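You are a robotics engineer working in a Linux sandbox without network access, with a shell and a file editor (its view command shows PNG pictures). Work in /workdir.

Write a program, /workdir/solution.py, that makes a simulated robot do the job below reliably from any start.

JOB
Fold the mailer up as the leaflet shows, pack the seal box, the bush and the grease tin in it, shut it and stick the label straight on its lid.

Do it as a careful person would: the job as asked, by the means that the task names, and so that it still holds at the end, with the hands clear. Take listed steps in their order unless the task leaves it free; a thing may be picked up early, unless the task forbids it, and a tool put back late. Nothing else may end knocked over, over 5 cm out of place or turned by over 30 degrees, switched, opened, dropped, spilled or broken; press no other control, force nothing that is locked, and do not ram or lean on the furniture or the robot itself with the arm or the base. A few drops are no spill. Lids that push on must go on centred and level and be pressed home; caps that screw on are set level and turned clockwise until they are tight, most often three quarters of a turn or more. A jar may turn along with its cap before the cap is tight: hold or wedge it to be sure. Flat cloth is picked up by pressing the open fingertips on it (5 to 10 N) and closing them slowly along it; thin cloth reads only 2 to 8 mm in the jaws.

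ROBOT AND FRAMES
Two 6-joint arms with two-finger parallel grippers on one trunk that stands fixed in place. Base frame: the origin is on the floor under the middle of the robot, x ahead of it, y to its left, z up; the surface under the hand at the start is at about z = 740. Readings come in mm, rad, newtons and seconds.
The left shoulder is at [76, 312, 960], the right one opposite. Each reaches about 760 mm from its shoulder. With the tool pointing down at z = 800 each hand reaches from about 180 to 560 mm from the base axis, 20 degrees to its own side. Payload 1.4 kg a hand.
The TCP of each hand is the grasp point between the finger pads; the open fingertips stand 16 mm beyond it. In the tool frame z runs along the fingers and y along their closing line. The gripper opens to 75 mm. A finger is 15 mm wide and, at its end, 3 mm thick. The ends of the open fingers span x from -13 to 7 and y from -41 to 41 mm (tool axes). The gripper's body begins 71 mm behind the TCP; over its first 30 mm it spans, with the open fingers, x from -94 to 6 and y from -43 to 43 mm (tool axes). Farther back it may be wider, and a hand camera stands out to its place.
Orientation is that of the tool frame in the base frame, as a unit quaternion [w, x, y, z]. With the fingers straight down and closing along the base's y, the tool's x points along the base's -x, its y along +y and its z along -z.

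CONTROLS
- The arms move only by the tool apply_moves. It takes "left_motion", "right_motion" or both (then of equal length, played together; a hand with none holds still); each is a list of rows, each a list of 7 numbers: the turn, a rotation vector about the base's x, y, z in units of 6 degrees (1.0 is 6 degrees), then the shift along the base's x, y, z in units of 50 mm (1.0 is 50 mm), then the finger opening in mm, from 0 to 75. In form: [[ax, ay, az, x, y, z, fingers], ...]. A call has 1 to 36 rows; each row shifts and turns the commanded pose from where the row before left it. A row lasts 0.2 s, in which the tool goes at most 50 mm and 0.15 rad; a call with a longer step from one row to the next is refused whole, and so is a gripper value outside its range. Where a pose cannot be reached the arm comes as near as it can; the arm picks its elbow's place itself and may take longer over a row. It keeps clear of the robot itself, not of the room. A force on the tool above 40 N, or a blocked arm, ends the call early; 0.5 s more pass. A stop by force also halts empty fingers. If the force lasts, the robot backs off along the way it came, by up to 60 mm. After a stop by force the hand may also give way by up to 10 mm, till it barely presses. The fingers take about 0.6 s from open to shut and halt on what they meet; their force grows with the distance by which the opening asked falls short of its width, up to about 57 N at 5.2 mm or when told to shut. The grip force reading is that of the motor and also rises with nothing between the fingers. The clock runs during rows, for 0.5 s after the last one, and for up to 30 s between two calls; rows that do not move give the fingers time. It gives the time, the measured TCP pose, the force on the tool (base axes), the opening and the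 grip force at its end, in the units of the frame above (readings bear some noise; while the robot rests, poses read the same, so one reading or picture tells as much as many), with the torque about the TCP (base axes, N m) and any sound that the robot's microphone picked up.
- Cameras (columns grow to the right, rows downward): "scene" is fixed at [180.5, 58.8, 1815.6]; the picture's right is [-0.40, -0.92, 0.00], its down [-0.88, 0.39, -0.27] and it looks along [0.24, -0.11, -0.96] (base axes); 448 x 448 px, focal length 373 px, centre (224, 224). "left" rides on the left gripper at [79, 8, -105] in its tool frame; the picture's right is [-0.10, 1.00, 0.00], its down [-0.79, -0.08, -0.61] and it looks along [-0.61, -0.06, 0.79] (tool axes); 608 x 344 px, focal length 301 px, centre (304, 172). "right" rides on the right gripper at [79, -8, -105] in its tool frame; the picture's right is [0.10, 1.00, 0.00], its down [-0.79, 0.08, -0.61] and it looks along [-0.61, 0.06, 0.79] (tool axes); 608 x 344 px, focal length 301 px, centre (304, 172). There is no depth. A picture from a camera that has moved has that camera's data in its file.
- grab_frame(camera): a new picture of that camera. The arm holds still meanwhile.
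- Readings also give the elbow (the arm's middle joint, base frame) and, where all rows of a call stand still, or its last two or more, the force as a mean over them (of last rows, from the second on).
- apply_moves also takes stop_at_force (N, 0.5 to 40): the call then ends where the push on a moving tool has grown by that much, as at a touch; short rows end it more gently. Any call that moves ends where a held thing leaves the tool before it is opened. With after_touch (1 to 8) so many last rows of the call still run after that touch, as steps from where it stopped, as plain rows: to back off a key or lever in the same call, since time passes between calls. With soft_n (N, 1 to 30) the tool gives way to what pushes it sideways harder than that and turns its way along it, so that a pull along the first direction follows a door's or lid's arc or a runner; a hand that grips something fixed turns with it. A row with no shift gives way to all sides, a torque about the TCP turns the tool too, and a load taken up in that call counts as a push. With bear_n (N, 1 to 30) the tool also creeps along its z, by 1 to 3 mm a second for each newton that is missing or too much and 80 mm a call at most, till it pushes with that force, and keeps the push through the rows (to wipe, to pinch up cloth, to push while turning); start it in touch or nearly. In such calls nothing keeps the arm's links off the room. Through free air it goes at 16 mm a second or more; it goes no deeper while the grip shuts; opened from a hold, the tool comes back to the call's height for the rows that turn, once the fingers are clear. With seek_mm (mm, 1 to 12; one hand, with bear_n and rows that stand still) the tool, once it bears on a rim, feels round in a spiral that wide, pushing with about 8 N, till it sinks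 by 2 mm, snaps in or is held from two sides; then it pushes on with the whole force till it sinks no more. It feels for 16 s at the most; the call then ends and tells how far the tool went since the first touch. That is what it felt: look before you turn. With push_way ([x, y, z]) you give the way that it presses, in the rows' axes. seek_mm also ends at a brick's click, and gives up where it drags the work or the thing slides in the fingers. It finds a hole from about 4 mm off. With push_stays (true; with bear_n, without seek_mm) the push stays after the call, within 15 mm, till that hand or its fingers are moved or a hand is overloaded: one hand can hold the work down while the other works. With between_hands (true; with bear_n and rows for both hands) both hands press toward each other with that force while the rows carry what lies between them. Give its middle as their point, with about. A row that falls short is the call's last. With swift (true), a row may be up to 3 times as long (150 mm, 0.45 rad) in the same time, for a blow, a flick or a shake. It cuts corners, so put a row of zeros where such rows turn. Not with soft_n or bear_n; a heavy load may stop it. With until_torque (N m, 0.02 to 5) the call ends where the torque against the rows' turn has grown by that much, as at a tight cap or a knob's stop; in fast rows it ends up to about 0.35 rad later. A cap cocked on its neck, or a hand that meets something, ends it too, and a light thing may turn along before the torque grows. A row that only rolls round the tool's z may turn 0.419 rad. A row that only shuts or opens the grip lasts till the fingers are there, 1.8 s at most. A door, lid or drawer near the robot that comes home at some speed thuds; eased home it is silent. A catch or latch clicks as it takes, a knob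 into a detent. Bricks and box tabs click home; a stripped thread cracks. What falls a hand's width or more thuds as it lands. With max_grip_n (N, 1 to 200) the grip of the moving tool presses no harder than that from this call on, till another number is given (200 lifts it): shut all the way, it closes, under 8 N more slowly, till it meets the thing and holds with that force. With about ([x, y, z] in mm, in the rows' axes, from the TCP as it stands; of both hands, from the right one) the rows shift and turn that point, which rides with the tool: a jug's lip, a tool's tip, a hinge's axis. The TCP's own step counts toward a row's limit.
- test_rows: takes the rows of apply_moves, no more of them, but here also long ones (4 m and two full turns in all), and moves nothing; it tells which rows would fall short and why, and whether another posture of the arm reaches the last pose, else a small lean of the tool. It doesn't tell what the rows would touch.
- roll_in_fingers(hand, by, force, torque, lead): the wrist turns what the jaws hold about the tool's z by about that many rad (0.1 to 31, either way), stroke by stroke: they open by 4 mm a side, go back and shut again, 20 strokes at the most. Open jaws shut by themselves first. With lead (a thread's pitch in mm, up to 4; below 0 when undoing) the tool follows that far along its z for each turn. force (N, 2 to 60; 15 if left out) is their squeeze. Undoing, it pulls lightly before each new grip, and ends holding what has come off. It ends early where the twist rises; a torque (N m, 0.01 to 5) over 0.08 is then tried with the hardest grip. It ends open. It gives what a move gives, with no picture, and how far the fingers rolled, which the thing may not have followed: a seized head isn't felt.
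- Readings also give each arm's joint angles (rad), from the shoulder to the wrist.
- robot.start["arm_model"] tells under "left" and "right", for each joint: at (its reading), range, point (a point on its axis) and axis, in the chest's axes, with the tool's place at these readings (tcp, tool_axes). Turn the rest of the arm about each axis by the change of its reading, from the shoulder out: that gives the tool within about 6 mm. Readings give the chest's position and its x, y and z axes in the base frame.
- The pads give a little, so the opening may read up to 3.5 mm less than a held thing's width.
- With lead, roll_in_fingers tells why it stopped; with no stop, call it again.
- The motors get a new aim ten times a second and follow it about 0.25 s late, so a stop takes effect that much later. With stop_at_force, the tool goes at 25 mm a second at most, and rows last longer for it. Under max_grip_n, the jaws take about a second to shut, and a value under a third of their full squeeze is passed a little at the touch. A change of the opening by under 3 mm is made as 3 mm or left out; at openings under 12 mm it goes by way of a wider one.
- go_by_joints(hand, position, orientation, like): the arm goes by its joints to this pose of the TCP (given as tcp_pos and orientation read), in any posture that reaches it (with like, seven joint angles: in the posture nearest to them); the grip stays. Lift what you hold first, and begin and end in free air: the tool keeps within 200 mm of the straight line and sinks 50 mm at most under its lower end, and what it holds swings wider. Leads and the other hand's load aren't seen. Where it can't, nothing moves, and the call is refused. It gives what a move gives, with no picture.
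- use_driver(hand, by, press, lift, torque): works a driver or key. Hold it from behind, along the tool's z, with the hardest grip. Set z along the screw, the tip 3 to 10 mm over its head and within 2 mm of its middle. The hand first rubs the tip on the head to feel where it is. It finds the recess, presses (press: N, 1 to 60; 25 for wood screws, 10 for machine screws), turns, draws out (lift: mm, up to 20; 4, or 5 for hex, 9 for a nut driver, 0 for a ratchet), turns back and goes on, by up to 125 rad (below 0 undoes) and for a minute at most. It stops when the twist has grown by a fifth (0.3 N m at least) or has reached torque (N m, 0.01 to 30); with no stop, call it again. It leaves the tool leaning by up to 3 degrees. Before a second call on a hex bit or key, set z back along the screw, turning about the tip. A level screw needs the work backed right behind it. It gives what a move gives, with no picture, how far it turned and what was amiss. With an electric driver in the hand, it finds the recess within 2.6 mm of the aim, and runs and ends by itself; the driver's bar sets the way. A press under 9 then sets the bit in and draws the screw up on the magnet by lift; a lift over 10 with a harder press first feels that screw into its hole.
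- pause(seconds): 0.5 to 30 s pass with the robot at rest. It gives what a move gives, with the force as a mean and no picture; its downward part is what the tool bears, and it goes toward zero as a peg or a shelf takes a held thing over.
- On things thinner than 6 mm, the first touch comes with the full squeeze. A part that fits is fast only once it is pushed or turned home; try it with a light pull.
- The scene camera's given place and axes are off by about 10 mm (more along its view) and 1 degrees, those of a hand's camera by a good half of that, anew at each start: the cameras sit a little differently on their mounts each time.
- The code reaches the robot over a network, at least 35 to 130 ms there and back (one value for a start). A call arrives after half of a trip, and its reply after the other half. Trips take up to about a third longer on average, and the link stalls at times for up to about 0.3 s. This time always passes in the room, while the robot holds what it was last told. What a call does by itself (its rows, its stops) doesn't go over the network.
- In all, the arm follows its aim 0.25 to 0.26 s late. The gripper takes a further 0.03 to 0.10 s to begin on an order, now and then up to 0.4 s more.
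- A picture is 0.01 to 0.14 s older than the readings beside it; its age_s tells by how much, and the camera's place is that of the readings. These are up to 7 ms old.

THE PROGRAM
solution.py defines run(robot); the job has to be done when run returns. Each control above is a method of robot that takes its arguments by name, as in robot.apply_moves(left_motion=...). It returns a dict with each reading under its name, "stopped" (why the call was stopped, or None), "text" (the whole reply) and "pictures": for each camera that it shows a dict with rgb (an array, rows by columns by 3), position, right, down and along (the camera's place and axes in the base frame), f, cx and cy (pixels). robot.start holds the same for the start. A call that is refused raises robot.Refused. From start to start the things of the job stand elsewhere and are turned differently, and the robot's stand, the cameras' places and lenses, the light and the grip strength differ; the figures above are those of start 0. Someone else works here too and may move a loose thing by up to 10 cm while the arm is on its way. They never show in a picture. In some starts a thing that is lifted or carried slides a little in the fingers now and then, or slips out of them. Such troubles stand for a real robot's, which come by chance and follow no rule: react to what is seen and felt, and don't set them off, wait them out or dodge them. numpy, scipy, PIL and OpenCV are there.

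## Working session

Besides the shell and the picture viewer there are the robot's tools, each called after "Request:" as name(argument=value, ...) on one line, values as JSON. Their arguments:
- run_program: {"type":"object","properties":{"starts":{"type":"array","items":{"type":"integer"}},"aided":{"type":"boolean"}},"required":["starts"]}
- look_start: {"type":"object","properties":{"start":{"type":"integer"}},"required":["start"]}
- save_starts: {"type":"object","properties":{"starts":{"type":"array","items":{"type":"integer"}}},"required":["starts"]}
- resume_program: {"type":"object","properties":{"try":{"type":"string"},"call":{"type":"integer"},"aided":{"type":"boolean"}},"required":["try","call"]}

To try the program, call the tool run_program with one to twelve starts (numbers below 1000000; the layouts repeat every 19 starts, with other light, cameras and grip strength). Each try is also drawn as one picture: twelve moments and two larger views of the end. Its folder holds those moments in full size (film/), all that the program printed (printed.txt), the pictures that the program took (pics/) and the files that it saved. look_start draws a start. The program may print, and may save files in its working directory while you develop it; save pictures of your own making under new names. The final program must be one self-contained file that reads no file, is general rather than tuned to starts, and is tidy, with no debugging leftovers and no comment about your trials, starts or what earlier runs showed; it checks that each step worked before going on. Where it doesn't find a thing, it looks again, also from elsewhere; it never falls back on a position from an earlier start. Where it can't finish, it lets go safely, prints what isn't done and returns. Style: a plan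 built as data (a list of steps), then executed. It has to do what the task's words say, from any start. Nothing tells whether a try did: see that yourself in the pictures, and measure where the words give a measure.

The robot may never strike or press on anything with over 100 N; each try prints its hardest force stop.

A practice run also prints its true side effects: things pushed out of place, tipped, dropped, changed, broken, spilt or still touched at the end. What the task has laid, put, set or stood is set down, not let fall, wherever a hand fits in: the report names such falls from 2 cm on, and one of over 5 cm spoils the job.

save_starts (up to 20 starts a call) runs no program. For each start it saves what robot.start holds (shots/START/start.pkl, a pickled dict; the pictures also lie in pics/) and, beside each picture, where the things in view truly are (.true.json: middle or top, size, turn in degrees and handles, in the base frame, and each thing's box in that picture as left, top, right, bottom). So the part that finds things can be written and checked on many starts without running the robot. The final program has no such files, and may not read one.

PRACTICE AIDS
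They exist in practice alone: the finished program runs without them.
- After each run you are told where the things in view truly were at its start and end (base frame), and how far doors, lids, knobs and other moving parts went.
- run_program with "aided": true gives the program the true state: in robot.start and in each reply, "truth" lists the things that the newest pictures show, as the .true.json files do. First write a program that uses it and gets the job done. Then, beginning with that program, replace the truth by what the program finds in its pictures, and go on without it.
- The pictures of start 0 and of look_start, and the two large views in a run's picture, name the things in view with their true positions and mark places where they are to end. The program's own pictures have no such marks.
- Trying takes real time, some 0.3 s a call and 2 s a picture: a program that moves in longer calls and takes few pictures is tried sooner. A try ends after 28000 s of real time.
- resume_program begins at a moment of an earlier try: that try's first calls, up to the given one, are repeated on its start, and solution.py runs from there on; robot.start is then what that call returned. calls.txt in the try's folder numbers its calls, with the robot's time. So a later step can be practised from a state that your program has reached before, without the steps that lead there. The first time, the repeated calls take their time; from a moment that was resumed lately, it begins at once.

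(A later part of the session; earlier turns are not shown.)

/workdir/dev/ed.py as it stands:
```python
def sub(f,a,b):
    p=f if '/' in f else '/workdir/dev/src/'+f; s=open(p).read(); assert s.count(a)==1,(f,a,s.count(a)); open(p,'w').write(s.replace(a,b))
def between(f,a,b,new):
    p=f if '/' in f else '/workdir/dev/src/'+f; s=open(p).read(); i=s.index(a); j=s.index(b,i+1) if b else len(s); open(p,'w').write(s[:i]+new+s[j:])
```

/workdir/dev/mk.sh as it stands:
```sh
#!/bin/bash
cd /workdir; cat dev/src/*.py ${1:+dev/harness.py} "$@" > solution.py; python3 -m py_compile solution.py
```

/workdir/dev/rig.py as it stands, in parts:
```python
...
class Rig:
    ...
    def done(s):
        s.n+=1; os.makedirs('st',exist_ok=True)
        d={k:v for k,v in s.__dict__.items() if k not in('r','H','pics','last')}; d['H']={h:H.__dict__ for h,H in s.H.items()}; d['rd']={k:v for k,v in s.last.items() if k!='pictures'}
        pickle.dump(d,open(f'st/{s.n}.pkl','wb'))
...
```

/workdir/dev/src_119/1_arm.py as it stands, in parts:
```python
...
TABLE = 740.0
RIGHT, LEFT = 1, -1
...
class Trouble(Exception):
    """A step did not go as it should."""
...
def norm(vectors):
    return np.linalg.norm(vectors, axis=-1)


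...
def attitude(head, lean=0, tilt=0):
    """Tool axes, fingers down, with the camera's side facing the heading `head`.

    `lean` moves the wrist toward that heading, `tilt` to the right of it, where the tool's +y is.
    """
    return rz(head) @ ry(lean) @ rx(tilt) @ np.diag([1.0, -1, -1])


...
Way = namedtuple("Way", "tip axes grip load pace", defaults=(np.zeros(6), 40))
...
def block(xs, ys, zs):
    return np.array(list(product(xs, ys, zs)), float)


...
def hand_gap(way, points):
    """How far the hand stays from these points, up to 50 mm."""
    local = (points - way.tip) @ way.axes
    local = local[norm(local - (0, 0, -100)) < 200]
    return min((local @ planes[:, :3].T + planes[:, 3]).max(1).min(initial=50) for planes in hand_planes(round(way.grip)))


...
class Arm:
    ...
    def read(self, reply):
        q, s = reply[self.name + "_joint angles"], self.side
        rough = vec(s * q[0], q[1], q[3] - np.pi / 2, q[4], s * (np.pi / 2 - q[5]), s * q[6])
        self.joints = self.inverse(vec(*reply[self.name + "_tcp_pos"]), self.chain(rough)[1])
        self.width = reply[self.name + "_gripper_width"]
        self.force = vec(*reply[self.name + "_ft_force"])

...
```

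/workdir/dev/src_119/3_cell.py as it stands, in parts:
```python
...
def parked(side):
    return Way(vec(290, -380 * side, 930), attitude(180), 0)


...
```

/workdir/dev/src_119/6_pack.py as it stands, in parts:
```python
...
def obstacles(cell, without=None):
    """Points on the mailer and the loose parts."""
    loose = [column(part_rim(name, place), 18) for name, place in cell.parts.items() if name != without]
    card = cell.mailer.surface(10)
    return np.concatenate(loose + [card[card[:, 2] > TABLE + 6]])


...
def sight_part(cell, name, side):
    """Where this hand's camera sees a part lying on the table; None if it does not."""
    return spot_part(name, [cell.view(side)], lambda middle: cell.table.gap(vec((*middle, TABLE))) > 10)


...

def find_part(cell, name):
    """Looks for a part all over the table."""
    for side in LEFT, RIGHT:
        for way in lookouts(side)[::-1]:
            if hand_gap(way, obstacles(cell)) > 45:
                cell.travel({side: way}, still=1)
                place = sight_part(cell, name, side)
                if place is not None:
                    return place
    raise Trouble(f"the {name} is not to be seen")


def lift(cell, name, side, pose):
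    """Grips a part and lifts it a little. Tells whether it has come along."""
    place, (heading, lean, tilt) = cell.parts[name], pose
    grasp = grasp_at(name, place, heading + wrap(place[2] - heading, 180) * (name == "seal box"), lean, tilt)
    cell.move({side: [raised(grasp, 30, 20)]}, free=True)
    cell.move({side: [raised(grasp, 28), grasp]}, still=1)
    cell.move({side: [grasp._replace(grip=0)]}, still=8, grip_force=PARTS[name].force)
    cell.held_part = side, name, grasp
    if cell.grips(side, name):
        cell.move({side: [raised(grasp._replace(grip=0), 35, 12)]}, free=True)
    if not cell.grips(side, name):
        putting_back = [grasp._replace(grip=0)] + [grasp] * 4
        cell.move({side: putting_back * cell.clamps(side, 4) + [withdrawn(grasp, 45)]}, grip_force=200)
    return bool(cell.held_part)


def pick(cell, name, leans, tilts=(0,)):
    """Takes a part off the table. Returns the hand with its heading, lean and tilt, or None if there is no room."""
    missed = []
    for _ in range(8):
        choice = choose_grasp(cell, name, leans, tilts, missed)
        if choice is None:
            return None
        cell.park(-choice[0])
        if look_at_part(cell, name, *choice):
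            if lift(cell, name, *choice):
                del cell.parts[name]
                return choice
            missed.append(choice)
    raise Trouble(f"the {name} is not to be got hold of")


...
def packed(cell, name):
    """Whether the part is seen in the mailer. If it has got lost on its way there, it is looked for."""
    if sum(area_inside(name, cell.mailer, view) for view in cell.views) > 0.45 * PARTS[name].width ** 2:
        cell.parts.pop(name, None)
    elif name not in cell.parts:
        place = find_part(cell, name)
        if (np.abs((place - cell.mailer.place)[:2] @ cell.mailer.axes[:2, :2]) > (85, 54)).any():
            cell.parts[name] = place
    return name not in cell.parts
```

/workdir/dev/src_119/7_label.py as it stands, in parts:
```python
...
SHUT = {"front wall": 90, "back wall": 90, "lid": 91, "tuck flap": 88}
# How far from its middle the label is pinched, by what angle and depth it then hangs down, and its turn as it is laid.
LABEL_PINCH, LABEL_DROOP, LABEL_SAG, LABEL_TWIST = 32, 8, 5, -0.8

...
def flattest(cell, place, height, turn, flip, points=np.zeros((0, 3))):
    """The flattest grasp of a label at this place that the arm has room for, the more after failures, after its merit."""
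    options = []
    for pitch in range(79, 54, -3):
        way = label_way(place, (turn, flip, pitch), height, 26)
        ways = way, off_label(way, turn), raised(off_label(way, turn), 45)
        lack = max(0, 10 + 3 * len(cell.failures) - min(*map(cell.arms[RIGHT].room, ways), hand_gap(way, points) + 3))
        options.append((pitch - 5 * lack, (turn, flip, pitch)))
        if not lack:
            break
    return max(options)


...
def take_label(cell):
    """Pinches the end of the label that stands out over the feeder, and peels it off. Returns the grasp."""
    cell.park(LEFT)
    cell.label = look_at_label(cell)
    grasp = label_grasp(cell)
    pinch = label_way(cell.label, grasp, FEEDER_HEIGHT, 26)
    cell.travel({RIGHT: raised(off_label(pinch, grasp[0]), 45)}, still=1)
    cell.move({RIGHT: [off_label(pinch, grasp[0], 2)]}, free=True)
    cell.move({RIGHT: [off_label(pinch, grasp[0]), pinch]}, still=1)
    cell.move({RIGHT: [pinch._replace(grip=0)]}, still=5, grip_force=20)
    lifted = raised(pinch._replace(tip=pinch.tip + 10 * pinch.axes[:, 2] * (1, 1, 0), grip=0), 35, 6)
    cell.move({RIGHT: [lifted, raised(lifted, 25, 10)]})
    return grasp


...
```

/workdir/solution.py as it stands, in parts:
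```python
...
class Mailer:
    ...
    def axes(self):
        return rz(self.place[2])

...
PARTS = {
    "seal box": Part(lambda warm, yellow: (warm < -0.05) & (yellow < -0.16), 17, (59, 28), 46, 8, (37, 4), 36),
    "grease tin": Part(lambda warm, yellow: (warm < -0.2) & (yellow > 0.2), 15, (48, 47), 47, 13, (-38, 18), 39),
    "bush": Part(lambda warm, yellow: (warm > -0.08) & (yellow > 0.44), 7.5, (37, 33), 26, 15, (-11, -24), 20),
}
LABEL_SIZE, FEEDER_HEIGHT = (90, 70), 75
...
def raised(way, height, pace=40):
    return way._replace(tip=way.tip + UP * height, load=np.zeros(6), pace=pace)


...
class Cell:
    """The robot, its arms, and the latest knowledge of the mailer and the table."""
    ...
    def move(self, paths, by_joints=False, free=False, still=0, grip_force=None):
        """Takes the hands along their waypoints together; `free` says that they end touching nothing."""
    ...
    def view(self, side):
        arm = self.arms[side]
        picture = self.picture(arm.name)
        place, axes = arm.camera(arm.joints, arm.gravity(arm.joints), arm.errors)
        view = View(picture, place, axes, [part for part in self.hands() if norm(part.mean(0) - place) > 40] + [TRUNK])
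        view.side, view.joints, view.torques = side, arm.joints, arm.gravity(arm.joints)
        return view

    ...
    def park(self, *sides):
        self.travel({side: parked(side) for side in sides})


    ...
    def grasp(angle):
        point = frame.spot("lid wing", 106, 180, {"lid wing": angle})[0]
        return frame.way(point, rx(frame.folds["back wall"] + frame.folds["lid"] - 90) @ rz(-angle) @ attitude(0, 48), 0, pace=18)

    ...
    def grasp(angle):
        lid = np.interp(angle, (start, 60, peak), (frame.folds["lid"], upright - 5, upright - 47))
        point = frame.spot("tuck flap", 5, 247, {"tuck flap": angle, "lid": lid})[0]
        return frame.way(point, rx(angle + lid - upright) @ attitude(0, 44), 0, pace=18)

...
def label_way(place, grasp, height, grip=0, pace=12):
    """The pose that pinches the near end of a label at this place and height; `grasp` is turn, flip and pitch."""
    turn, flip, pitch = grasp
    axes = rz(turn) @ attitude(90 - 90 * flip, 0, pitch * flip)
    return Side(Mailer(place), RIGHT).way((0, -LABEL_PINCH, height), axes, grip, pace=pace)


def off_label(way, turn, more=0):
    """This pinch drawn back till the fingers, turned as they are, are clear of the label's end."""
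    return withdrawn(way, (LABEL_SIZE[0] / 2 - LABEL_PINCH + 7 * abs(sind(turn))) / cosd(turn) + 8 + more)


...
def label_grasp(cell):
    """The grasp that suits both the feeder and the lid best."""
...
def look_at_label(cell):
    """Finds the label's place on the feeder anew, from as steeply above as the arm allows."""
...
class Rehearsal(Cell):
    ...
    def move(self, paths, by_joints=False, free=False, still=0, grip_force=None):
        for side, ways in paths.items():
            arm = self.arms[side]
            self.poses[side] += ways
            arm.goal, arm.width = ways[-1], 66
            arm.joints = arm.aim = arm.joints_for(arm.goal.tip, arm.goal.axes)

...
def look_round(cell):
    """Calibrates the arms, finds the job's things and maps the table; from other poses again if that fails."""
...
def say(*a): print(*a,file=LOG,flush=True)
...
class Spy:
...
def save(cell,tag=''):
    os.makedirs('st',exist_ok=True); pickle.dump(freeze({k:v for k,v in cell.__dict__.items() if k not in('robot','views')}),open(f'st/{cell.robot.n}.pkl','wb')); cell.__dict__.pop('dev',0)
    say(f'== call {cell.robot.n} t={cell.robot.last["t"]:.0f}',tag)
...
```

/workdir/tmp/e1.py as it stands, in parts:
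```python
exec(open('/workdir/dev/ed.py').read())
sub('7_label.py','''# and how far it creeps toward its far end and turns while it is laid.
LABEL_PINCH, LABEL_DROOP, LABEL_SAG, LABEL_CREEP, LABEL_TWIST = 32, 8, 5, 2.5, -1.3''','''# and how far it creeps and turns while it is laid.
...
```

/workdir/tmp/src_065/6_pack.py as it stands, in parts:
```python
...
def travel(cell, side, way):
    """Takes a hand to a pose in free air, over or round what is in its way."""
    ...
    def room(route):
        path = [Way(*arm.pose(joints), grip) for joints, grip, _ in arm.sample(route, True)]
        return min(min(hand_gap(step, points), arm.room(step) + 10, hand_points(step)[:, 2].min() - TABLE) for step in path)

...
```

```bash
cd /workdir && cat dev/x10.py | head -40; sed -n 90,140p dev/harness.py; cat dev/tv.py | head -30; grep -n "cell.parts\|find_part\|move_aside" dev/src/8_place.py dev/src/4_fold.py dev/src/5_lid.py
```

```text
def peek2(c,s,tag):
    if DRY or type(c) is not Cell: return
    c.view(s); T=dict(c.robot.fresh); a=c.arms[s]
    if not all('mailer right '+k in T for k in('outer wall','wall top','inner wall')): c.view(-s); T.update(c.robot.fresh)
    o,t,i=[T.get('mailer right '+k,{}).get('now',0) for k in('outer wall','wall top','inner wall')]
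    say(c.robot.n,tag,(c.mailer.axes.T@(a.pose()[0]-c.mailer.origin)).round().astype(int),(c.mailer.axes.T@-a.shortfall()).round().astype(int),'w',round(a.width,2),'g',round(c.robot.last[a.name+'_grasp_force'],1),'F',(-c.mailer.axes.T@a.force).round().astype(int),*[f"{short(k)}={T['mailer '+k]['now']:.1f}" for k in ('right outer wall','right wall top','right inner wall','front wall','back wall','right front ear','right back ear','right lid wing') if 'mailer '+k in T],'tab %.1f'%(90.8+59.2*cosd(o)+6.6*cosd(o+t)+60*cosd(o+t+i)),'CLICK'*c.clicked)
def fork(frame, u, height, tilt, grip, inward=0, down=0):
    return frame.way((u, -8, height), attitude(-90, 28, tilt), grip, -1, (-inward, 0, -down), 9)
def roll_side(cell, side):
    frame, first = cell.side(side), -side not in cell.mailer.walled
    (press_ears if first else hold_front_wall)(cell, -side)
    if first and side not in cell.mailer.walled:
        clear_wing(cell, side)
    way = partial(fork, frame)
    entry = way(135 + 52 / np.tan(np.radians(frame.folds["outer wall"])), 24, -55, 35)
    cell.move({side: [raised(entry, 70), raised(entry, 0)]}); peek2(cell,side,'entry')
    for args in (92,48,-55,35,3),(92,50,-63,18,3,3),(92,48,-63,18,3,10),(92,47,-63,18,3,14),(92,47,-63,18,3,18),(92,49,-63,18,3),(92,46,-50,58,2.5),(92,44,-30,56,2.5),(91,38,0,45,2.5,2),(91,27,0,30,2.5,2):
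        cell.move({side:[way(*args)]}); peek2(cell,side,args)
    latch_side(cell, side, frame); peek2(cell,side,'latched')
    (let_go if first else free_front_wall)(cell, -side)
    let_go(cell, side, height=75); peek2(cell,side,'end')
@guard
def run(robot):
    c=resume(robot,114,590,131); CELL[0]=c
    c.home(); roll_side(c,RIGHT)

def both_look(cell,ranges=None,span=(30,30,10)):
    if DRY: return truth_look(cell,ranges)
    f=_look(cell,ranges,span); cell.scene_view(); compare(cell); return f

def guard(f):
    def run(robot):
        try: f(robot)
        except Exception:
            if DRY: raise
            import traceback; say(*traceback.format_exc().split('\n')[-4:])
    return run
Cell.look=both_look

def rng(a,b,d): return (d,d) if DRY else (a,b)
def peek(c,s,tag=''): c.view(s); show(c,s,tag)
def tl(c,tag,**dry):
    names={short(k):k for k in PANELS}
    f=truth_look(c,{names[k]:(v,v) for k,v in dry.items()}); save(c,tag); return {short(k):v for k,v in f.items()}
def where(c,s,tag=''):
    c.view(s); m=c.robot.fresh.get('mailer')
    if m: p=vec(*m['centre'][:2],m['yaw'])+getattr(c,'off',0)-c.mailer.place; say('  ',c.robot.n,tag,'shift',(c.mailer.axes.T@np.r_[p[:2],0])[:2],round(p[2]),'z',m['centre'][2],'tilt',m['tilt'],now(c,*[k for k in PANELS if 'wall' in k]))
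WHERE=[0]
def traced2(cell,paths,*a,**k):
    traced(cell,paths,*a,**k)
    if WHERE[0] and not DRY: where(cell,WHERE[0],''.join(NAME[s][0] for s in paths))
Cell.move=traced2

_send=Cell.send
def noted_send(c,motions,options):
    try: return _send(c,motions,options)
    finally:
        if not DRY:
            f=sys._getframe(1); who=[]
            while f and len(who)<2:
                if f.f_code.co_name not in('move','play','traced','traced2','traced3','stepwise'): who.append(f'{f.f_code.co_name}:{f.f_lineno-f.f_code.co_firstlineno}')
                f=f.f_back
            M=c.mailer.axes.T; r=c.robot.last; I=lambda v:' '.join(f'{x:.0f}' for x in v)
            with open('trace.txt','a') as o:
                for s,a in c.arms.items():
                    t=a.pose()[0]; load=getattr(a,'lastload',np.zeros(6))
                    if a.name+'_motion' in motions or load.any():
                        o.write(f"{c.robot.n} {'<'.join(who)} {a.name[0].upper() if a.name+'_motion' in motions else a.name[0]} at {I(M@(t-c.mailer.origin))} err {I(M@(t-a.pose(a.aim)[0]))} cmd {I(M@load[:3])} F {I(-M@a.force)} w {a.width:.0f} g {r[a.name+'_grasp_force']:.0f}\n".replace('-0 ','0 '))
Cell.send=noted_send
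_row=Arm.row
def noted_row(a,j,g,load): a.lastload=load; return _row(a,j,g,load)
Arm.row=noted_row

def watch(c,names,sides=(RIGHT,)):
    mv=Cell.move
    def traced3(cell,paths,*a,**k):
"""tv.py run n1,n2 [ranges] : offline tracker test on recorded views; draws model edges"""
exec(open('/workdir/dev/L.py').read())
def fix(v,run,n):
    if v.rgb is None: v.rgb=cv2.imread(glob.glob(f'/workdir/runs/{run}/v/{n:03d}_*.png')[0])[...,::-1].copy(); v.hidden=np.unpackbits(v.hidden).reshape(v.rgb.shape[:2])>0
def load(run,n):
    run=str(run); run+='*'*('start' not in run)
    d=pickle.load(open(glob.glob(f'/workdir/runs/{run}/v/{n:03d}.pkl')[0],'rb')); v=object.__new__(View); v.__dict__.update(d['v']); fix(v,run,n); v.__dict__.setdefault('read',(v.place,v.axes)); v.place,v.axes=v.read
    return v,Mailer(*d['m']),d['truth']
def draw(m,v,k=2):
    im=cv2.resize(v.rgb,None,fx=k,fy=k,interpolation=cv2.INTER_CUBIC); n,f,p,a=m.edges(v); found,drop=find_edges(*v.blueness,p,a,2)
    for q,d in zip(p,drop):
        if np.isfinite(d): cv2.circle(im,tuple(int(x) for x in (q+.5)*k),1,(0,255,0) if d>.55 else (255,0,0),-1)
    return im[::-1,::-1].copy()
def short(n): return ''.join(w[0] for w in n.split())
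def report(m,T):
    t=T.get('mailer'); return (m.place-(*t['centre'][:2],t['yaw']) if t else m.place),{short(k):(round(a),round(T.get('mailer '+k,{}).get('now',-99))) for k,a in m.folds.items() if abs(a)>3 or abs(T.get('mailer '+k,{}).get('now',0))>3}
if __name__=='__main__' and len(sys.argv)>2:
    L=[load(sys.argv[1],int(n)) for n in sys.argv[2].split(',')]; V=[l[0] for l in L]; T={}
    for l in L: T.update(l[2])
    t=time.time(); m,sh=track(L[0][1],V,eval(sys.argv[3]) if len(sys.argv)>3 else {},(30,30,10)); print(*report(m,T),round(sh,2),round(time.time()-t,1),[(v.place-v.read[0],turn_of(v.axes@v.read[1].T)) for v in V]); sheet([draw(m,v) for v in V],1)
dev/src/8_place.py:225:        in_the_way = [name for name, spot in cell.parts.items()
dev/src/8_place.py:228:            move_aside(cell, in_the_way[0])
```

```bash
cd /workdir && sed -n '/^def make_room/,$p' dev/src/8_place.py; sed -n 1,75p dev/src/8_place.py
```

```text
def make_room(cell, steps):
    """Clears the parts away and slides the mailer till the first of these steps can be done. Returns its arguments."""
    slides = 0
    for _ in range(12):
        chosen = schedule(cell, steps, slides)
        place, needs = chosen[0]
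        card = (cell.mailer.surface(14) - cell.mailer.origin) @ cell.mailer.axes
        swept = np.concatenate([*placed(np.linspace(cell.mailer.place, place, 6), card)[0]]
                               + [placed(spot[None], later.space)[0][0] for spot, later in chosen])
        cell.keep_clear = thinned(swept[swept[:, 2] < TABLE + 28], 2)
        in_the_way = [name for name, spot in cell.parts.items()
                      if distance_to(part_rim(name, spot), cell.keep_clear).min() < 16]
        if in_the_way and steps[0].action is not pack:
            move_aside(cell, in_the_way[0])
        elif (place != cell.mailer.place).any():
            slide(cell, place)
            slides += 1
        else:
            cell.home()
            return needs.arguments
    raise Trouble("the mailer does not go where there is room for the step")


# ---------------------------------------------------------------- making room

USUAL_PLACE, SLIDE_COST = vec(430, -20, -92), 25
PLACES = block(np.arange(294, 511, 12), np.arange(-130, 201, 15), np.arange(-114, -65, 6))


class Rehearsal(Cell):
    """A stand-in for the cell that notes the hands' poses instead of moving them."""

    def __init__(self, cell, mailer):
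        vars(self).update(vars(cell), arms=deepcopy(cell.arms), mailer=mailer, parts={}, clicked=False)
        self.poses, self.bulk = defaultdict(list), np.zeros((0, 3))
        self.home()
        self.poses.clear()

    def move(self, paths, by_joints=False, free=False, still=0, grip_force=None):
        for side, ways in paths.items():
            arm = self.arms[side]
            self.poses[side] += ways
            arm.goal, arm.width = ways[-1], 66
            arm.joints = arm.aim = arm.joints_for(arm.goal.tip, arm.goal.axes)

    def travel(self, goals, still=0):
        self.move({side: [way] for side, way in goals.items()})

    def aim(self, side, creases=()):
        return self.side(side)

    def watch(self, folds, ranges=None):
        return self.mailer.changed(folds={name: angle + 2.5 for name, angle in folds.items()})

    def grips(self, side, name):
        return True

    def clamps(self, side, excess):
        return False


def placed(places, points):
    """Points given in the mailer's frame, for each of these places of it."""
    turns = Rotation.from_rotvec(np.outer(places[:, 2], UP), degrees=True).as_matrix()
    return points @ turns.transpose(0, 2, 1) + (places * (1, 1, 0) + TABLE * UP)[:, None], turns


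def thinned(points, axis):
    """Of the points in each 8 mm column along this axis, the one that is least along it."""
    points = points[np.argsort(points[:, axis])]
    columns = np.round(np.delete(points, axis, 1) / 8) @ (1, 1000)
    return points[np.unique(columns, return_index=True)[1]]


class Needs:
    """What a step asks of the mailer's place: the hands' poses, and the space that the arms and the card take."""

    def __init__(self, cell, action, arguments, mailer):
        stand_in = Rehearsal(cell, mailer)
        action(stand_in, *arguments)
        self.arguments, self.poses = arguments, {}
        self.bulk = thinned(stand_in.bulk, 2)
        for side, ways in stand_in.poses.items():
            arm, axes = cell.arms[side], np.array([way.axes for way in ways])
            tcps = np.array([way.tip for way in ways]) - axes @ TIP
            joints = np.array([arm.joints_for(way.tip, way.axes) for way in ways])
            wound = joints + [arm.wind_up(angles, way.load) for angles, way in zip(joints, ways)]
            self.poses[side] = ((tcps - mailer.origin) @ mailer.axes, mailer.axes.T @ axes,
                                np.array([joints, wound]) - arm.inverse(tcps, axes))
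        hands = np.concatenate([hand_points(way) for ways in stand_in.poses.values() for way in ways])
        told = np.concatenate([hand_points(cell.arms[side].told(way))
                               for side, ways in stand_in.poses.items() for way in ways] + [hands])
        hands, told, card = ((points - mailer.origin) @ mailer.axes for points in (hands, told, mailer.surface(7)))
        low = thinned(np.r_[hands, card], 2)
        self.space = np.r_[low[norm(low[:, :2] / (150, 100)) > 1], thinned(told[(told[:, 2] > 36) & (told[:, 1] < -90)], 1)]
        self.feet = thinned(np.r_[hands[hands[:, 2] < 5], block((-91, 91), (-75, 54), (0,))], 2)
```

```bash
cd /workdir && cp -r dev/src dev/src_120pre && cat > tmp/e.py <<'EOF'
exec(open('dev/ed.py').read())
between('6_pack.py','def find_part(cell, name):','def lift(cell','''def find_part(cell, name):
    """Looks for a part all over the table, beginning where it lay; from other sides after failures."""
    last, points = cell.parts.pop(name, cell.mailer.place), obstacles(cell)
    for spot in sorted(block(range(270, 571, 100), range(-525, 526, 150), (TABLE,)), key=lambda spot: norm((spot - last)[:2])):
        side = LEFT if spot[1] > 0 else RIGHT
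        ways = [Way(spot + axes @ (40, 0, -160), axes, 75) for heading in np.roll((180, 140, 220, 100, 260), -len(cell.failures))
                for lean in (-15, 0, 20, 35) for axes in [attitude(heading, lean)]]
        way = next((way for way in ways if cell.room(side, way) > 10 and hand_gap(way, points) > 30), None)
        if way is not None:
            cell.travel({side: way, -side: parked(-side)}, still=1)
            place = sight_part(cell, name, side)
            if place is not None:
                return place
    raise Trouble(f"the {name} is not to be seen")


''')
sub('6_pack.py','''    missed = []
    for _ in range(8):''','''    if name not in cell.parts:
        cell.parts[name] = find_part(cell, name)
    missed = []
    for _ in range(8):''')
sub('7_label.py','height, 26)','height, LABEL_GAPE)')
s=open('dev/src/7_label.py').read().replace('FEEDER_HEIGHT, 26)','FEEDER_HEIGHT, LABEL_GAPE)').replace('''# How far from its middle the label is pinched, by what angle and depth it then hangs down, and its turn as it is laid.
LABEL_PINCH, LABEL_DROOP, LABEL_SAG, LABEL_TWIST = 32, 8, 5, -0.8''','''# The fingers' opening before the label is pinched, and how far from its middle that is done.
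LABEL_GAPE, LABEL_PINCH = 42, 32
# By what angle and depth the held label hangs down, and its turn as it is laid.
LABEL_DROOP, LABEL_SAG, LABEL_TWIST = 8, 5, -0.8''')
open('dev/src/7_label.py','w').write(s)
EOF
python3 tmp/e.py; cat dev/ed.py; sed -n '/^def find_part/,/^def lift/p' dev/src/6_pack.py | head -8; grep -n LABEL_GAPE dev/src/*.py; cat dev/fake.py | head -50; grep -n "def go_on" -A14 dev/harness.py
```

```text
def sub(f,a,b):
    p=f if '/' in f else '/workdir/dev/src/'+f; s=open(p).read(); assert s.count(a)==1,(f,a,s.count(a)); open(p,'w').write(s.replace(a,b))
def between(f,a,b,new):
    p=f if '/' in f else '/workdir/dev/src/'+f; s=open(p).read(); i=s.index(a); j=s.index(b,i+1) if b else len(s); open(p,'w').write(s[:i]+new+s[j:])
def find_part(cell, name):
    """Looks for a part all over the table, beginning where it lay; from other sides after failures."""
    last, points = cell.parts.pop(name, cell.mailer.place), obstacles(cell)
    for spot in sorted(block(range(270, 571, 100), range(-525, 526, 150), (TABLE,)), key=lambda spot: norm((spot - last)[:2])):
        side = LEFT if spot[1] > 0 else RIGHT
        ways = [Way(spot + axes @ (40, 0, -160), axes, 75) for heading in np.roll((180, 140, 220, 100, 260), -len(cell.failures))
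                for lean in (-15, 0, 20, 35) for axes in [attitude(heading, lean)]]
        way = next((way for way in ways if cell.room(side, way) > 10 and hand_gap(way, points) > 30), None)
dev/src/7_label.py:8:LABEL_GAPE, LABEL_PINCH = 42, 32
dev/src/7_label.py:33:        way = label_way(place, (turn, flip, pitch), height, LABEL_GAPE)
dev/src/7_label.py:77:    pinch = label_way(cell.label, grasp, FEEDER_HEIGHT, LABEL_GAPE)
dev/src/7_label.py:162:    pinch = label_way(cell.label, grasp, FEEDER_HEIGHT, LABEL_GAPE)
"""dry run of solution.py against an ideal robot: reach, row limits, clearances"""
import sys,json
exec(compile(open('/workdir/solution.py').read(),'solution.py','exec'))
from scipy.spatial.transform import Rotation as Rot
class Refused(Exception): pass
class Fake:
    Refused=Refused
    def __init__(s,i):
        s.start=pickle.load(open(f'/workdir/shots/{i}/start.pkl','rb')); s.tr={}; s.i=i
        for c in('left','right','scene'):
            for t in json.load(open(f'/workdir/shots/{i}/pics/000_{c}.true.json'))['things']: s.tr[t['name']]=t
        s.k={g:Arm(g,s.start) for g in NAME}; s.p={g:a.sent for g,a in s.k.items()}; s.w={g:75 for g in NAME}; s.t=0
    def adopt(s,c): s.p={g:a.sent for g,a in c.arms.items()}
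    def rep(s):
        r=dict(s.start); r['text']=''; r['truth']=[]; r['stopped']=None; r['t']=s.t
        for g,(p,R) in s.p.items():
            a=s.k[g].inverse(p,R); h=NAME[g]; r[h+'_tcp_pos']=p; r[h+'_joint angles']=[g*a[0],a[1],0,a[2]+np.pi/2,a[3],np.pi/2-g*a[4],g*a[5]]; r[h+'_gripper_width']=s.w[g]
        return r
    mg=200
    def apply_moves(s,**k):
        s.mg=k.get('max_grip_n',s.mg)
        for g,h in NAME.items():
            for r in k.get(h+'_motion',[]):
                r=np.array(r); assert norm(r[3:6])<=1 and norm(r[:3])*6<=8.59 and 0<=r[6]<=75,r
                s.p[g]=(s.p[g][0]+r[3:6]*50,rotation(r[:3]*6)@s.p[g][1]); s.w[g]=max(r[6],70 if s.mg==15 else 0)
        s.t+=.5+.2*max(len(v) for n,v in k.items() if 'motion' in n); return s.rep()
    def pause(s,**k): return s.rep()
    def grab_frame(s,camera): return dict(pictures=s.start['pictures'],truth=[])
os.makedirs('/tmp/fake',exist_ok=True); os.chdir('/tmp/fake')
if os.path.exists('/workdir/dev/dry.py'): exec(open('/workdir/dev/dry.py').read())
for i in (eval(sys.argv[1]) if not sys.argv[1].isdigit() else [int(sys.argv[1])]):
    FAKE=Fake(i); print('--',i); run(FAKE)
print('dry ok')
146:def go_on(robot,run,n,st,title,upto=None):
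147-    c=resume(robot,run,n,st); CELL[0]=c; T=[s.title for s in PLAN]; k=T.index(title); plan=PLAN[:T.index(upto)+1] if upto else PLAN
148-    _re(c,PLAN); c.parts={a:b for a,b in c.parts.items()}
149-    try: carry_out(c,plan[k:])
150-    except Trouble as t: say('STOP',t)
151-    c.park(RIGHT,LEFT)
```

```bash
cd /workdir && cat > dev/x10.py <<'EOF'
@guard
def run(robot):
    c=Cell(Spy(robot)); look_round(c); save(c,'ready')
    k=list(PARTS)[int(abs(c.mailer.place[0])*7)%3]
    for k in ['seal box',k][:1+(k!='seal box')]:
        p=c.parts[k]; c.parts[k]=p+(60,-60,0); n=c.robot.n
        try: q=find_part(c,k); say('find',k,(c.robot.n-n),p,q-p)
        except Trouble as t: say('find',k,t)
        c.parts[k]=p
    c.park(LEFT); c.label=look_at_label(c); grasp=label_grasp(c); say('grasp',grasp)
    pinch=label_way(c.label,grasp,FEEDER_HEIGHT,LABEL_GAPE)
    c.travel({RIGHT: raised(off_label(pinch, grasp[0]), 45)}, still=1); c.view(RIGHT); save(c,'raised')
    c.move({RIGHT: [off_label(pinch, grasp[0], 2)]}, free=True)
    c.move({RIGHT: [off_label(pinch, grasp[0]), pinch]}, still=1); c.view(RIGHT); save(c,'at pinch')
    c.move({RIGHT: [pinch._replace(grip=0)]}, still=5, grip_force=20); c.view(RIGHT)
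    lifted = raised(pinch._replace(tip=pinch.tip + 10 * pinch.axes[:, 2] * (1, 1, 0), grip=0), 35, 6)
    c.move({RIGHT: [lifted, raised(lifted, 25, 10)]}); c.view(RIGHT); say('label',c.robot.fresh.get('label')); save(c,'lifted')
EOF
dev/mk.sh dev/x9.py dev/x10.py; python3 -c "import ast;ast.parse(open('solution.py').read())"
```

```text
(no output)
```

Request:
run_program(starts=[139,112,135,140,128,133,134,125,127,124,130,138], aided=true)

```text
start 139: the program ran to its end; ended at 104 s after 63 calls; force stops 0; side effects: pk label is still touched; picture: runs/120_start139/film.png
truly, at the start (base frame, mm): mailer middle [253.0, -95.0, 741.0], turned -60.0 degrees; seal box middle [448.0, 298.0, 748.0], turned 79.0 degrees; mailer inside top [257.0, -93.0, 743.0], turned -60.0 degrees; grease tin middle [327.0, 217.0, 749.0], turned -26.0 degrees; label middle [356.0, -367.0, 815.0], turned -59.0 degrees; mailer right outer wall middle [313.0, -199.0, 741.0], turned to -0.0 degrees (shut 90.0, open 0.0); mailer right back ear middle [380.0, -151.0, 741.0], turned to 0.0 degrees (shut 90.0, open 0.0); mailer back wall middle [326.0, -53.0, 741.0], turned to -0.0 degrees (shut 90.0, open 0.0); mailer right wall top middle [329.0, -228.0, 741.0], turned to 0.0 degrees (shut 90.0, open 0.0); mailer left lid wing middle [347.0, 75.0, 741.0], turned to 0.0 degrees (shut 90.0, open 0.0); mailer right front ear middle [237.0, -232.0, 741.0], turned to -0.0 degrees (shut 90.0, open 0.0); mailer front wall middle [181.0, -136.0, 741.0], turned to 0.0 degrees (shut 90.0, open 0.0); mailer left back ear middle [270.0, 43.0, 741.0], turned to 0.0 degrees (shut 90.0, open 0.0); mailer right inner wall middle [345.0, -256.0, 741.0], turned to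 0.0 degrees (shut 90.0, open 0.0); mailer right lid wing middle [447.0, -100.0, 741.0], turned to 0.0 degrees (shut 90.0, open 0.0); mailer lid middle [397.0, -13.0, 741.0], turned to -0.0 degrees (shut 90.0, open 0.0)
truly, at the end (base frame, mm): mailer middle [253.0, -95.0, 741.0], turned -60.0 degrees; seal box middle [448.0, 298.0, 748.0], turned 79.0 degrees; bush middle [199.0, 301.0, 749.0], turned -67.0 degrees; grease tin middle [327.0, 217.0, 749.0], turned -26.0 degrees; label middle [354.0, -363.0, 861.0], turned -53.0 degrees; label feeder middle [388.0, -348.0, 777.0], turned -59.0 degrees; mailer right inner wall middle [345.0, -256.0, 741.0], turned to 0.0 degrees (shut 90.0, open 0.0); mailer right wall top middle [329.0, -228.0, 741.0], turned to 0.0 degrees (shut 90.0, open 0.0); mailer right front ear middle [237.0, -232.0, 741.0], turned to -0.0 degrees (shut 90.0, open 0.0); mailer right outer wall middle [313.0, -199.0, 741.0], turned to -0.0 degrees (shut 90.0, open 0.0); mailer right back ear middle [380.0, -151.0, 741.0], turned to 0.0 degrees (shut 90.0, open 0.0); mailer front wall middle [181.0, -136.0, 741.0], turned to 0.0 degrees (shut 90.0, open 0.0); mailer right lid wing middle [447.0, -100.0, 741.0], turned to 0.0 degrees (shut 90.0, open 0.0); mailer left lid wing middle [347.0, 75.0, 741.0], turned to 0.0 degrees (shut 90.0, open 0.0); mailer left inner wall middle [161.0, 67.0, 741.0], turned to 0.0 degrees (shut 90.0, open 0.0); mailer lid middle [397.0, -13.0, 741.0], turned to -0.0 degrees (shut 90.0, open 0.0)
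truly, parts that move: mailer right outer wall turns from 90 (shut) to 0 (open) degrees: -0 at the start, -0 to -0 on the way, -0 at the end; mailer right back ear turns from 90 (shut) to 0 (open) degrees: 0 at the start, 0 to 0 on the way, 0 at the end; mailer back wall turns from 90 (shut) to 0 (open) degrees: -0 at the start, -0 to -0 on the way, -0 at the end; mailer right wall top turns from 90 (shut) to 0 (open) degrees: 0 at the start, 0 to 0 on the way, 0 at the end; mailer left lid wing turns from 90 (shut) to 0 (open) degrees: 0 at the start, 0 to 0 on the way, 0 at the end; mailer right front ear turns from 90 (shut) to 0 (open) degrees: -0 at the start, -0 to -0 on the way, -0 at the end; mailer front wall turns from 90 (shut) to 0 (open) degrees: 0 at the start, 0 to 0 on the way, 0 at the end; mailer left back ear turns from 90 (shut) to 0 (open) degrees: 0 at the start, 0 to 0 on the way, 0 at the end

start 112: the program ran to its end; ended at 110 s after 67 calls; force stops 0; side effects: pk label is still touched; picture: runs/120_start112/film.png
truly, at the start (base frame, mm): mailer middle [281.0, -40.0, 741.0], turned -58.0 degrees; seal box middle [272.0, 205.0, 748.0], turned -20.0 degrees; mailer inside top [285.0, -38.0, 743.0], turned -58.0 degrees; bush middle [360.0, 298.0, 749.0], turned 92.0 degrees; grease tin middle [419.0, 224.0, 749.0], turned 143.0 degrees; label middle [431.0, -315.0, 815.0], turned -60.0 degrees; mailer right outer wall middle [346.0, -142.0, 741.0], turned to -0.0 degrees (shut 90.0, open 0.0); mailer right wall top middle [363.0, -169.0, 741.0], turned to 0.0 degrees (shut 90.0, open 0.0); mailer right front ear middle [271.0, -178.0, 741.0], turned to -0.0 degrees (shut 90.0, open 0.0); mailer right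 back ear middle [410.0, -90.0, 741.0], turned to 0.0 degrees (shut 90.0, open 0.0); mailer right inner wall middle [380.0, -197.0, 741.0], turned to 0.0 degrees (shut 90.0, open 0.0); mailer front wall middle [211.0, -84.0, 741.0], turned to 0.0 degrees (shut 90.0, open 0.0); mailer back wall middle [352.0, 5.0, 741.0], turned to -0.0 degrees (shut 90.0, open 0.0); mailer left back ear middle [291.0, 98.0, 741.0], turned to 0.0 degrees (shut 90.0, open 0.0); mailer left lid wing middle [368.0, 134.0, 741.0], turned to 0.0 degrees (shut 90.0, open 0.0); mailer right lid wing middle [476.0, -37.0, 741.0], turned to 0.0 degrees (shut 90.0, open 0.0)
truly, at the end (base frame, mm): mailer middle [281.0, -40.0, 741.0], turned -58.0 degrees; seal box middle [272.0, 205.0, 748.0], turned -20.0 degrees; mailer inside top [285.0, -38.0, 743.0], turned -58.0 degrees; bush middle [360.0, 298.0, 749.0], turned 92.0 degrees; grease tin middle [419.0, 224.0, 749.0], turned 143.0 degrees; label middle [431.0, -308.0, 865.0], turned -55.0 degrees; label feeder middle [464.0, -296.0, 777.0], turned -60.0 degrees; mailer right inner wall middle [380.0, -197.0, 741.0], turned to 0.0 degrees (shut 90.0, open 0.0); mailer right wall top middle [363.0, -169.0, 741.0], turned to 0.0 degrees (shut 90.0, open 0.0); mailer right outer wall middle [346.0, -142.0, 741.0], turned to -0.0 degrees (shut 90.0, open 0.0); mailer right front ear middle [271.0, -178.0, 741.0], turned to -0.0 degrees (shut 90.0, open 0.0); mailer right back ear middle [410.0, -90.0, 741.0], turned to 0.0 degrees (shut 90.0, open 0.0); mailer left lid wing middle [368.0, 134.0, 741.0], turned to 0.0 degrees (shut 90.0, open 0.0); mailer right lid wing middle [476.0, -37.0, 741.0], turned to 0.0 degrees (shut 90.0, open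 0.0); mailer left inner wall middle [182.0, 117.0, 741.0], turned to 0.0 degrees (shut 90.0, open 0.0); mailer front wall middle [211.0, -84.0, 741.0], turned to 0.0 degrees (shut 90.0, open 0.0)
truly, parts that move: mailer right outer wall turns from 90 (shut) to 0 (open) degrees: -0 at the start, -0 to -0 on the way, -0 at the end; mailer right wall top turns from 90 (shut) to 0 (open) degrees: 0 at the start, 0 to 0 on the way, 0 at the end; mailer right front ear turns from 90 (shut) to 0 (open) degrees: -0 at the start, -0 to -0 on the way, -0 at the end; mailer right back ear turns from 90 (shut) to 0 (open) degrees: 0 at the start, 0 to 0 on the way, 0 at the end; mailer right inner wall turns from 90 (shut) to 0 (open) degrees: 0 at the start, 0 to 0 on the way, 0 at the end; mailer front wall turns from 90 (shut) to 0 (open) degrees: 0 at the start, 0 to 0 on the way, 0 at the end; mailer back wall turns from 90 (shut) to 0 (open) degrees: -0 at the start, -0 to -0 on the way, -0 at the end; mailer left back ear turns from 90 (shut) to 0 (open) degrees: 0 at the start, 0 to 0 on the way, 0 at the end

start 135: the program ran to its end; ended at 110 s after 63 calls; force stops 0; side effects: pk label is still touched; picture: runs/120_start135/film.png
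truly, at the start (base frame, mm): mailer middle [431.0, 134.0, 741.0], turned -86.0 degrees; seal box middle [308.0, 402.0, 748.0], turned -155.0 degrees; mailer inside top [435.0, 135.0, 743.0], turned -86.0 degrees; bush middle [572.0, 328.0, 749.0], turned 164.0 degrees; grease tin middle [525.0, 404.0, 749.0], turned -95.0 degrees; label middle [466.0, -234.0, 815.0], turned -88.0 degrees; mailer right front ear middle [357.0, 18.0, 741.0], turned to -0.0 degrees (shut 90.0, open 0.0); mailer left inner wall middle [417.0, 320.0, 741.0], turned to 0.0 degrees (shut 90.0, open 0.0); mailer front wall middle [348.0, 128.0, 741.0], turned to 0.0 degrees (shut 90.0, open 0.0); mailer left wall top middle [420.0, 287.0, 741.0], turned to 0.0 degrees (shut 90.0, open 0.0); mailer left front ear middle [341.0, 239.0, 741.0], turned to -0.0 degrees (shut 90.0, open 0.0); mailer left outer wall middle [422.0, 255.0, 741.0], turned to -0.0 degrees (shut 90.0, open 0.0); mailer right outer wall middle [440.0, 14.0, 741.0], turned to -0.0 degrees (shut 90.0, open 0.0); mailer right wall top middle [442.0, -19.0, 741.0], turned to 0.0 degrees (shut 90.0, open 0.0); mailer right inner wall middle [445.0, -51.0, 741.0], turned to 0.0 degrees (shut 90.0, open 0.0); mailer left back ear middle [505.0, 251.0, 741.0], turned to 0.0 degrees (shut 90.0, open 0.0)
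truly, at the end (base frame, mm): mailer middle [431.0, 134.0, 741.0], turned -86.0 degrees; seal box middle [308.0, 402.0, 748.0], turned -155.0 degrees; mailer inside top [435.0, 135.0, 743.0], turned -86.0 degrees; bush middle [572.0, 328.0, 749.0], turned 164.0 degrees; grease tin middle [525.0, 404.0, 749.0], turned -95.0 degrees; label middle [471.0, -236.0, 859.0], turned -90.0 degrees; label feeder middle [504.0, -233.0, 777.0], turned -88.0 degrees; mailer right inner wall middle [445.0, -51.0, 741.0], turned to 0.0 degrees (shut 90.0, open 0.0); mailer left inner wall middle [417.0, 320.0, 741.0], turned to 0.0 degrees (shut 90.0, open 0.0); mailer right wall top middle [442.0, -19.0, 741.0], turned to 0.0 degrees (shut 90.0, open 0.0); mailer left front ear middle [341.0, 239.0, 741.0], turned to -0.0 degrees (shut 90.0, open 0.0); mailer left wall top middle [420.0, 287.0, 741.0], turned to 0.0 degrees (shut 90.0, open 0.0); mailer left outer wall middle [422.0, 255.0, 741.0], turned to -0.0 degrees (shut 90.0, open 0.0); mailer right outer wall middle [440.0, 14.0, 741.0], turned to -0.0 degrees (shut 90.0, open 0.0); mailer right front ear middle [357.0, 18.0, 741.0], turned to -0.0 degrees (shut 90.0, open 0.0); mailer right back ear middle [521.0, 30.0, 741.0], turned to 0.0 degrees (shut 90.0, open 0.0)
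truly, parts that move: mailer right front ear turns from 90 (shut) to 0 (open) degrees: -0 at the start, -0 to -0 on the way, -0 at the end; mailer left inner wall turns from 90 (shut) to 0 (open) degrees: 0 at the start, 0 to 0 on the way, 0 at the end; mailer front wall turns from 90 (shut) to 0 (open) degrees: 0 at the start, 0 to 0 on the way, 0 at the end; mailer left wall top turns from 90 (shut) to 0 (open) degrees: 0 at the start, 0 to 0 on the way, 0 at the end; mailer left front ear turns from 90 (shut) to 0 (open) degrees: -0 at the start, -0 to -0 on the way, -0 at the end; mailer left outer wall turns from 90 (shut) to 0 (open) degrees: -0 at the start, -0 to -0 on the way, -0 at the end; mailer right outer wall turns from 90 (shut) to 0 (open) degrees: -0 at the start, -0 to -0 on the way, -0 at the end; mailer right wall top turns from 90 (shut) to 0 (open) degrees: 0 at the start, 0 to 0 on the way, 0 at the end

start 140: the program ran to its end; ended at 115 s after 65 calls; force stops 0; side effects: pk label is still touched; picture: runs/120_start140/film.png
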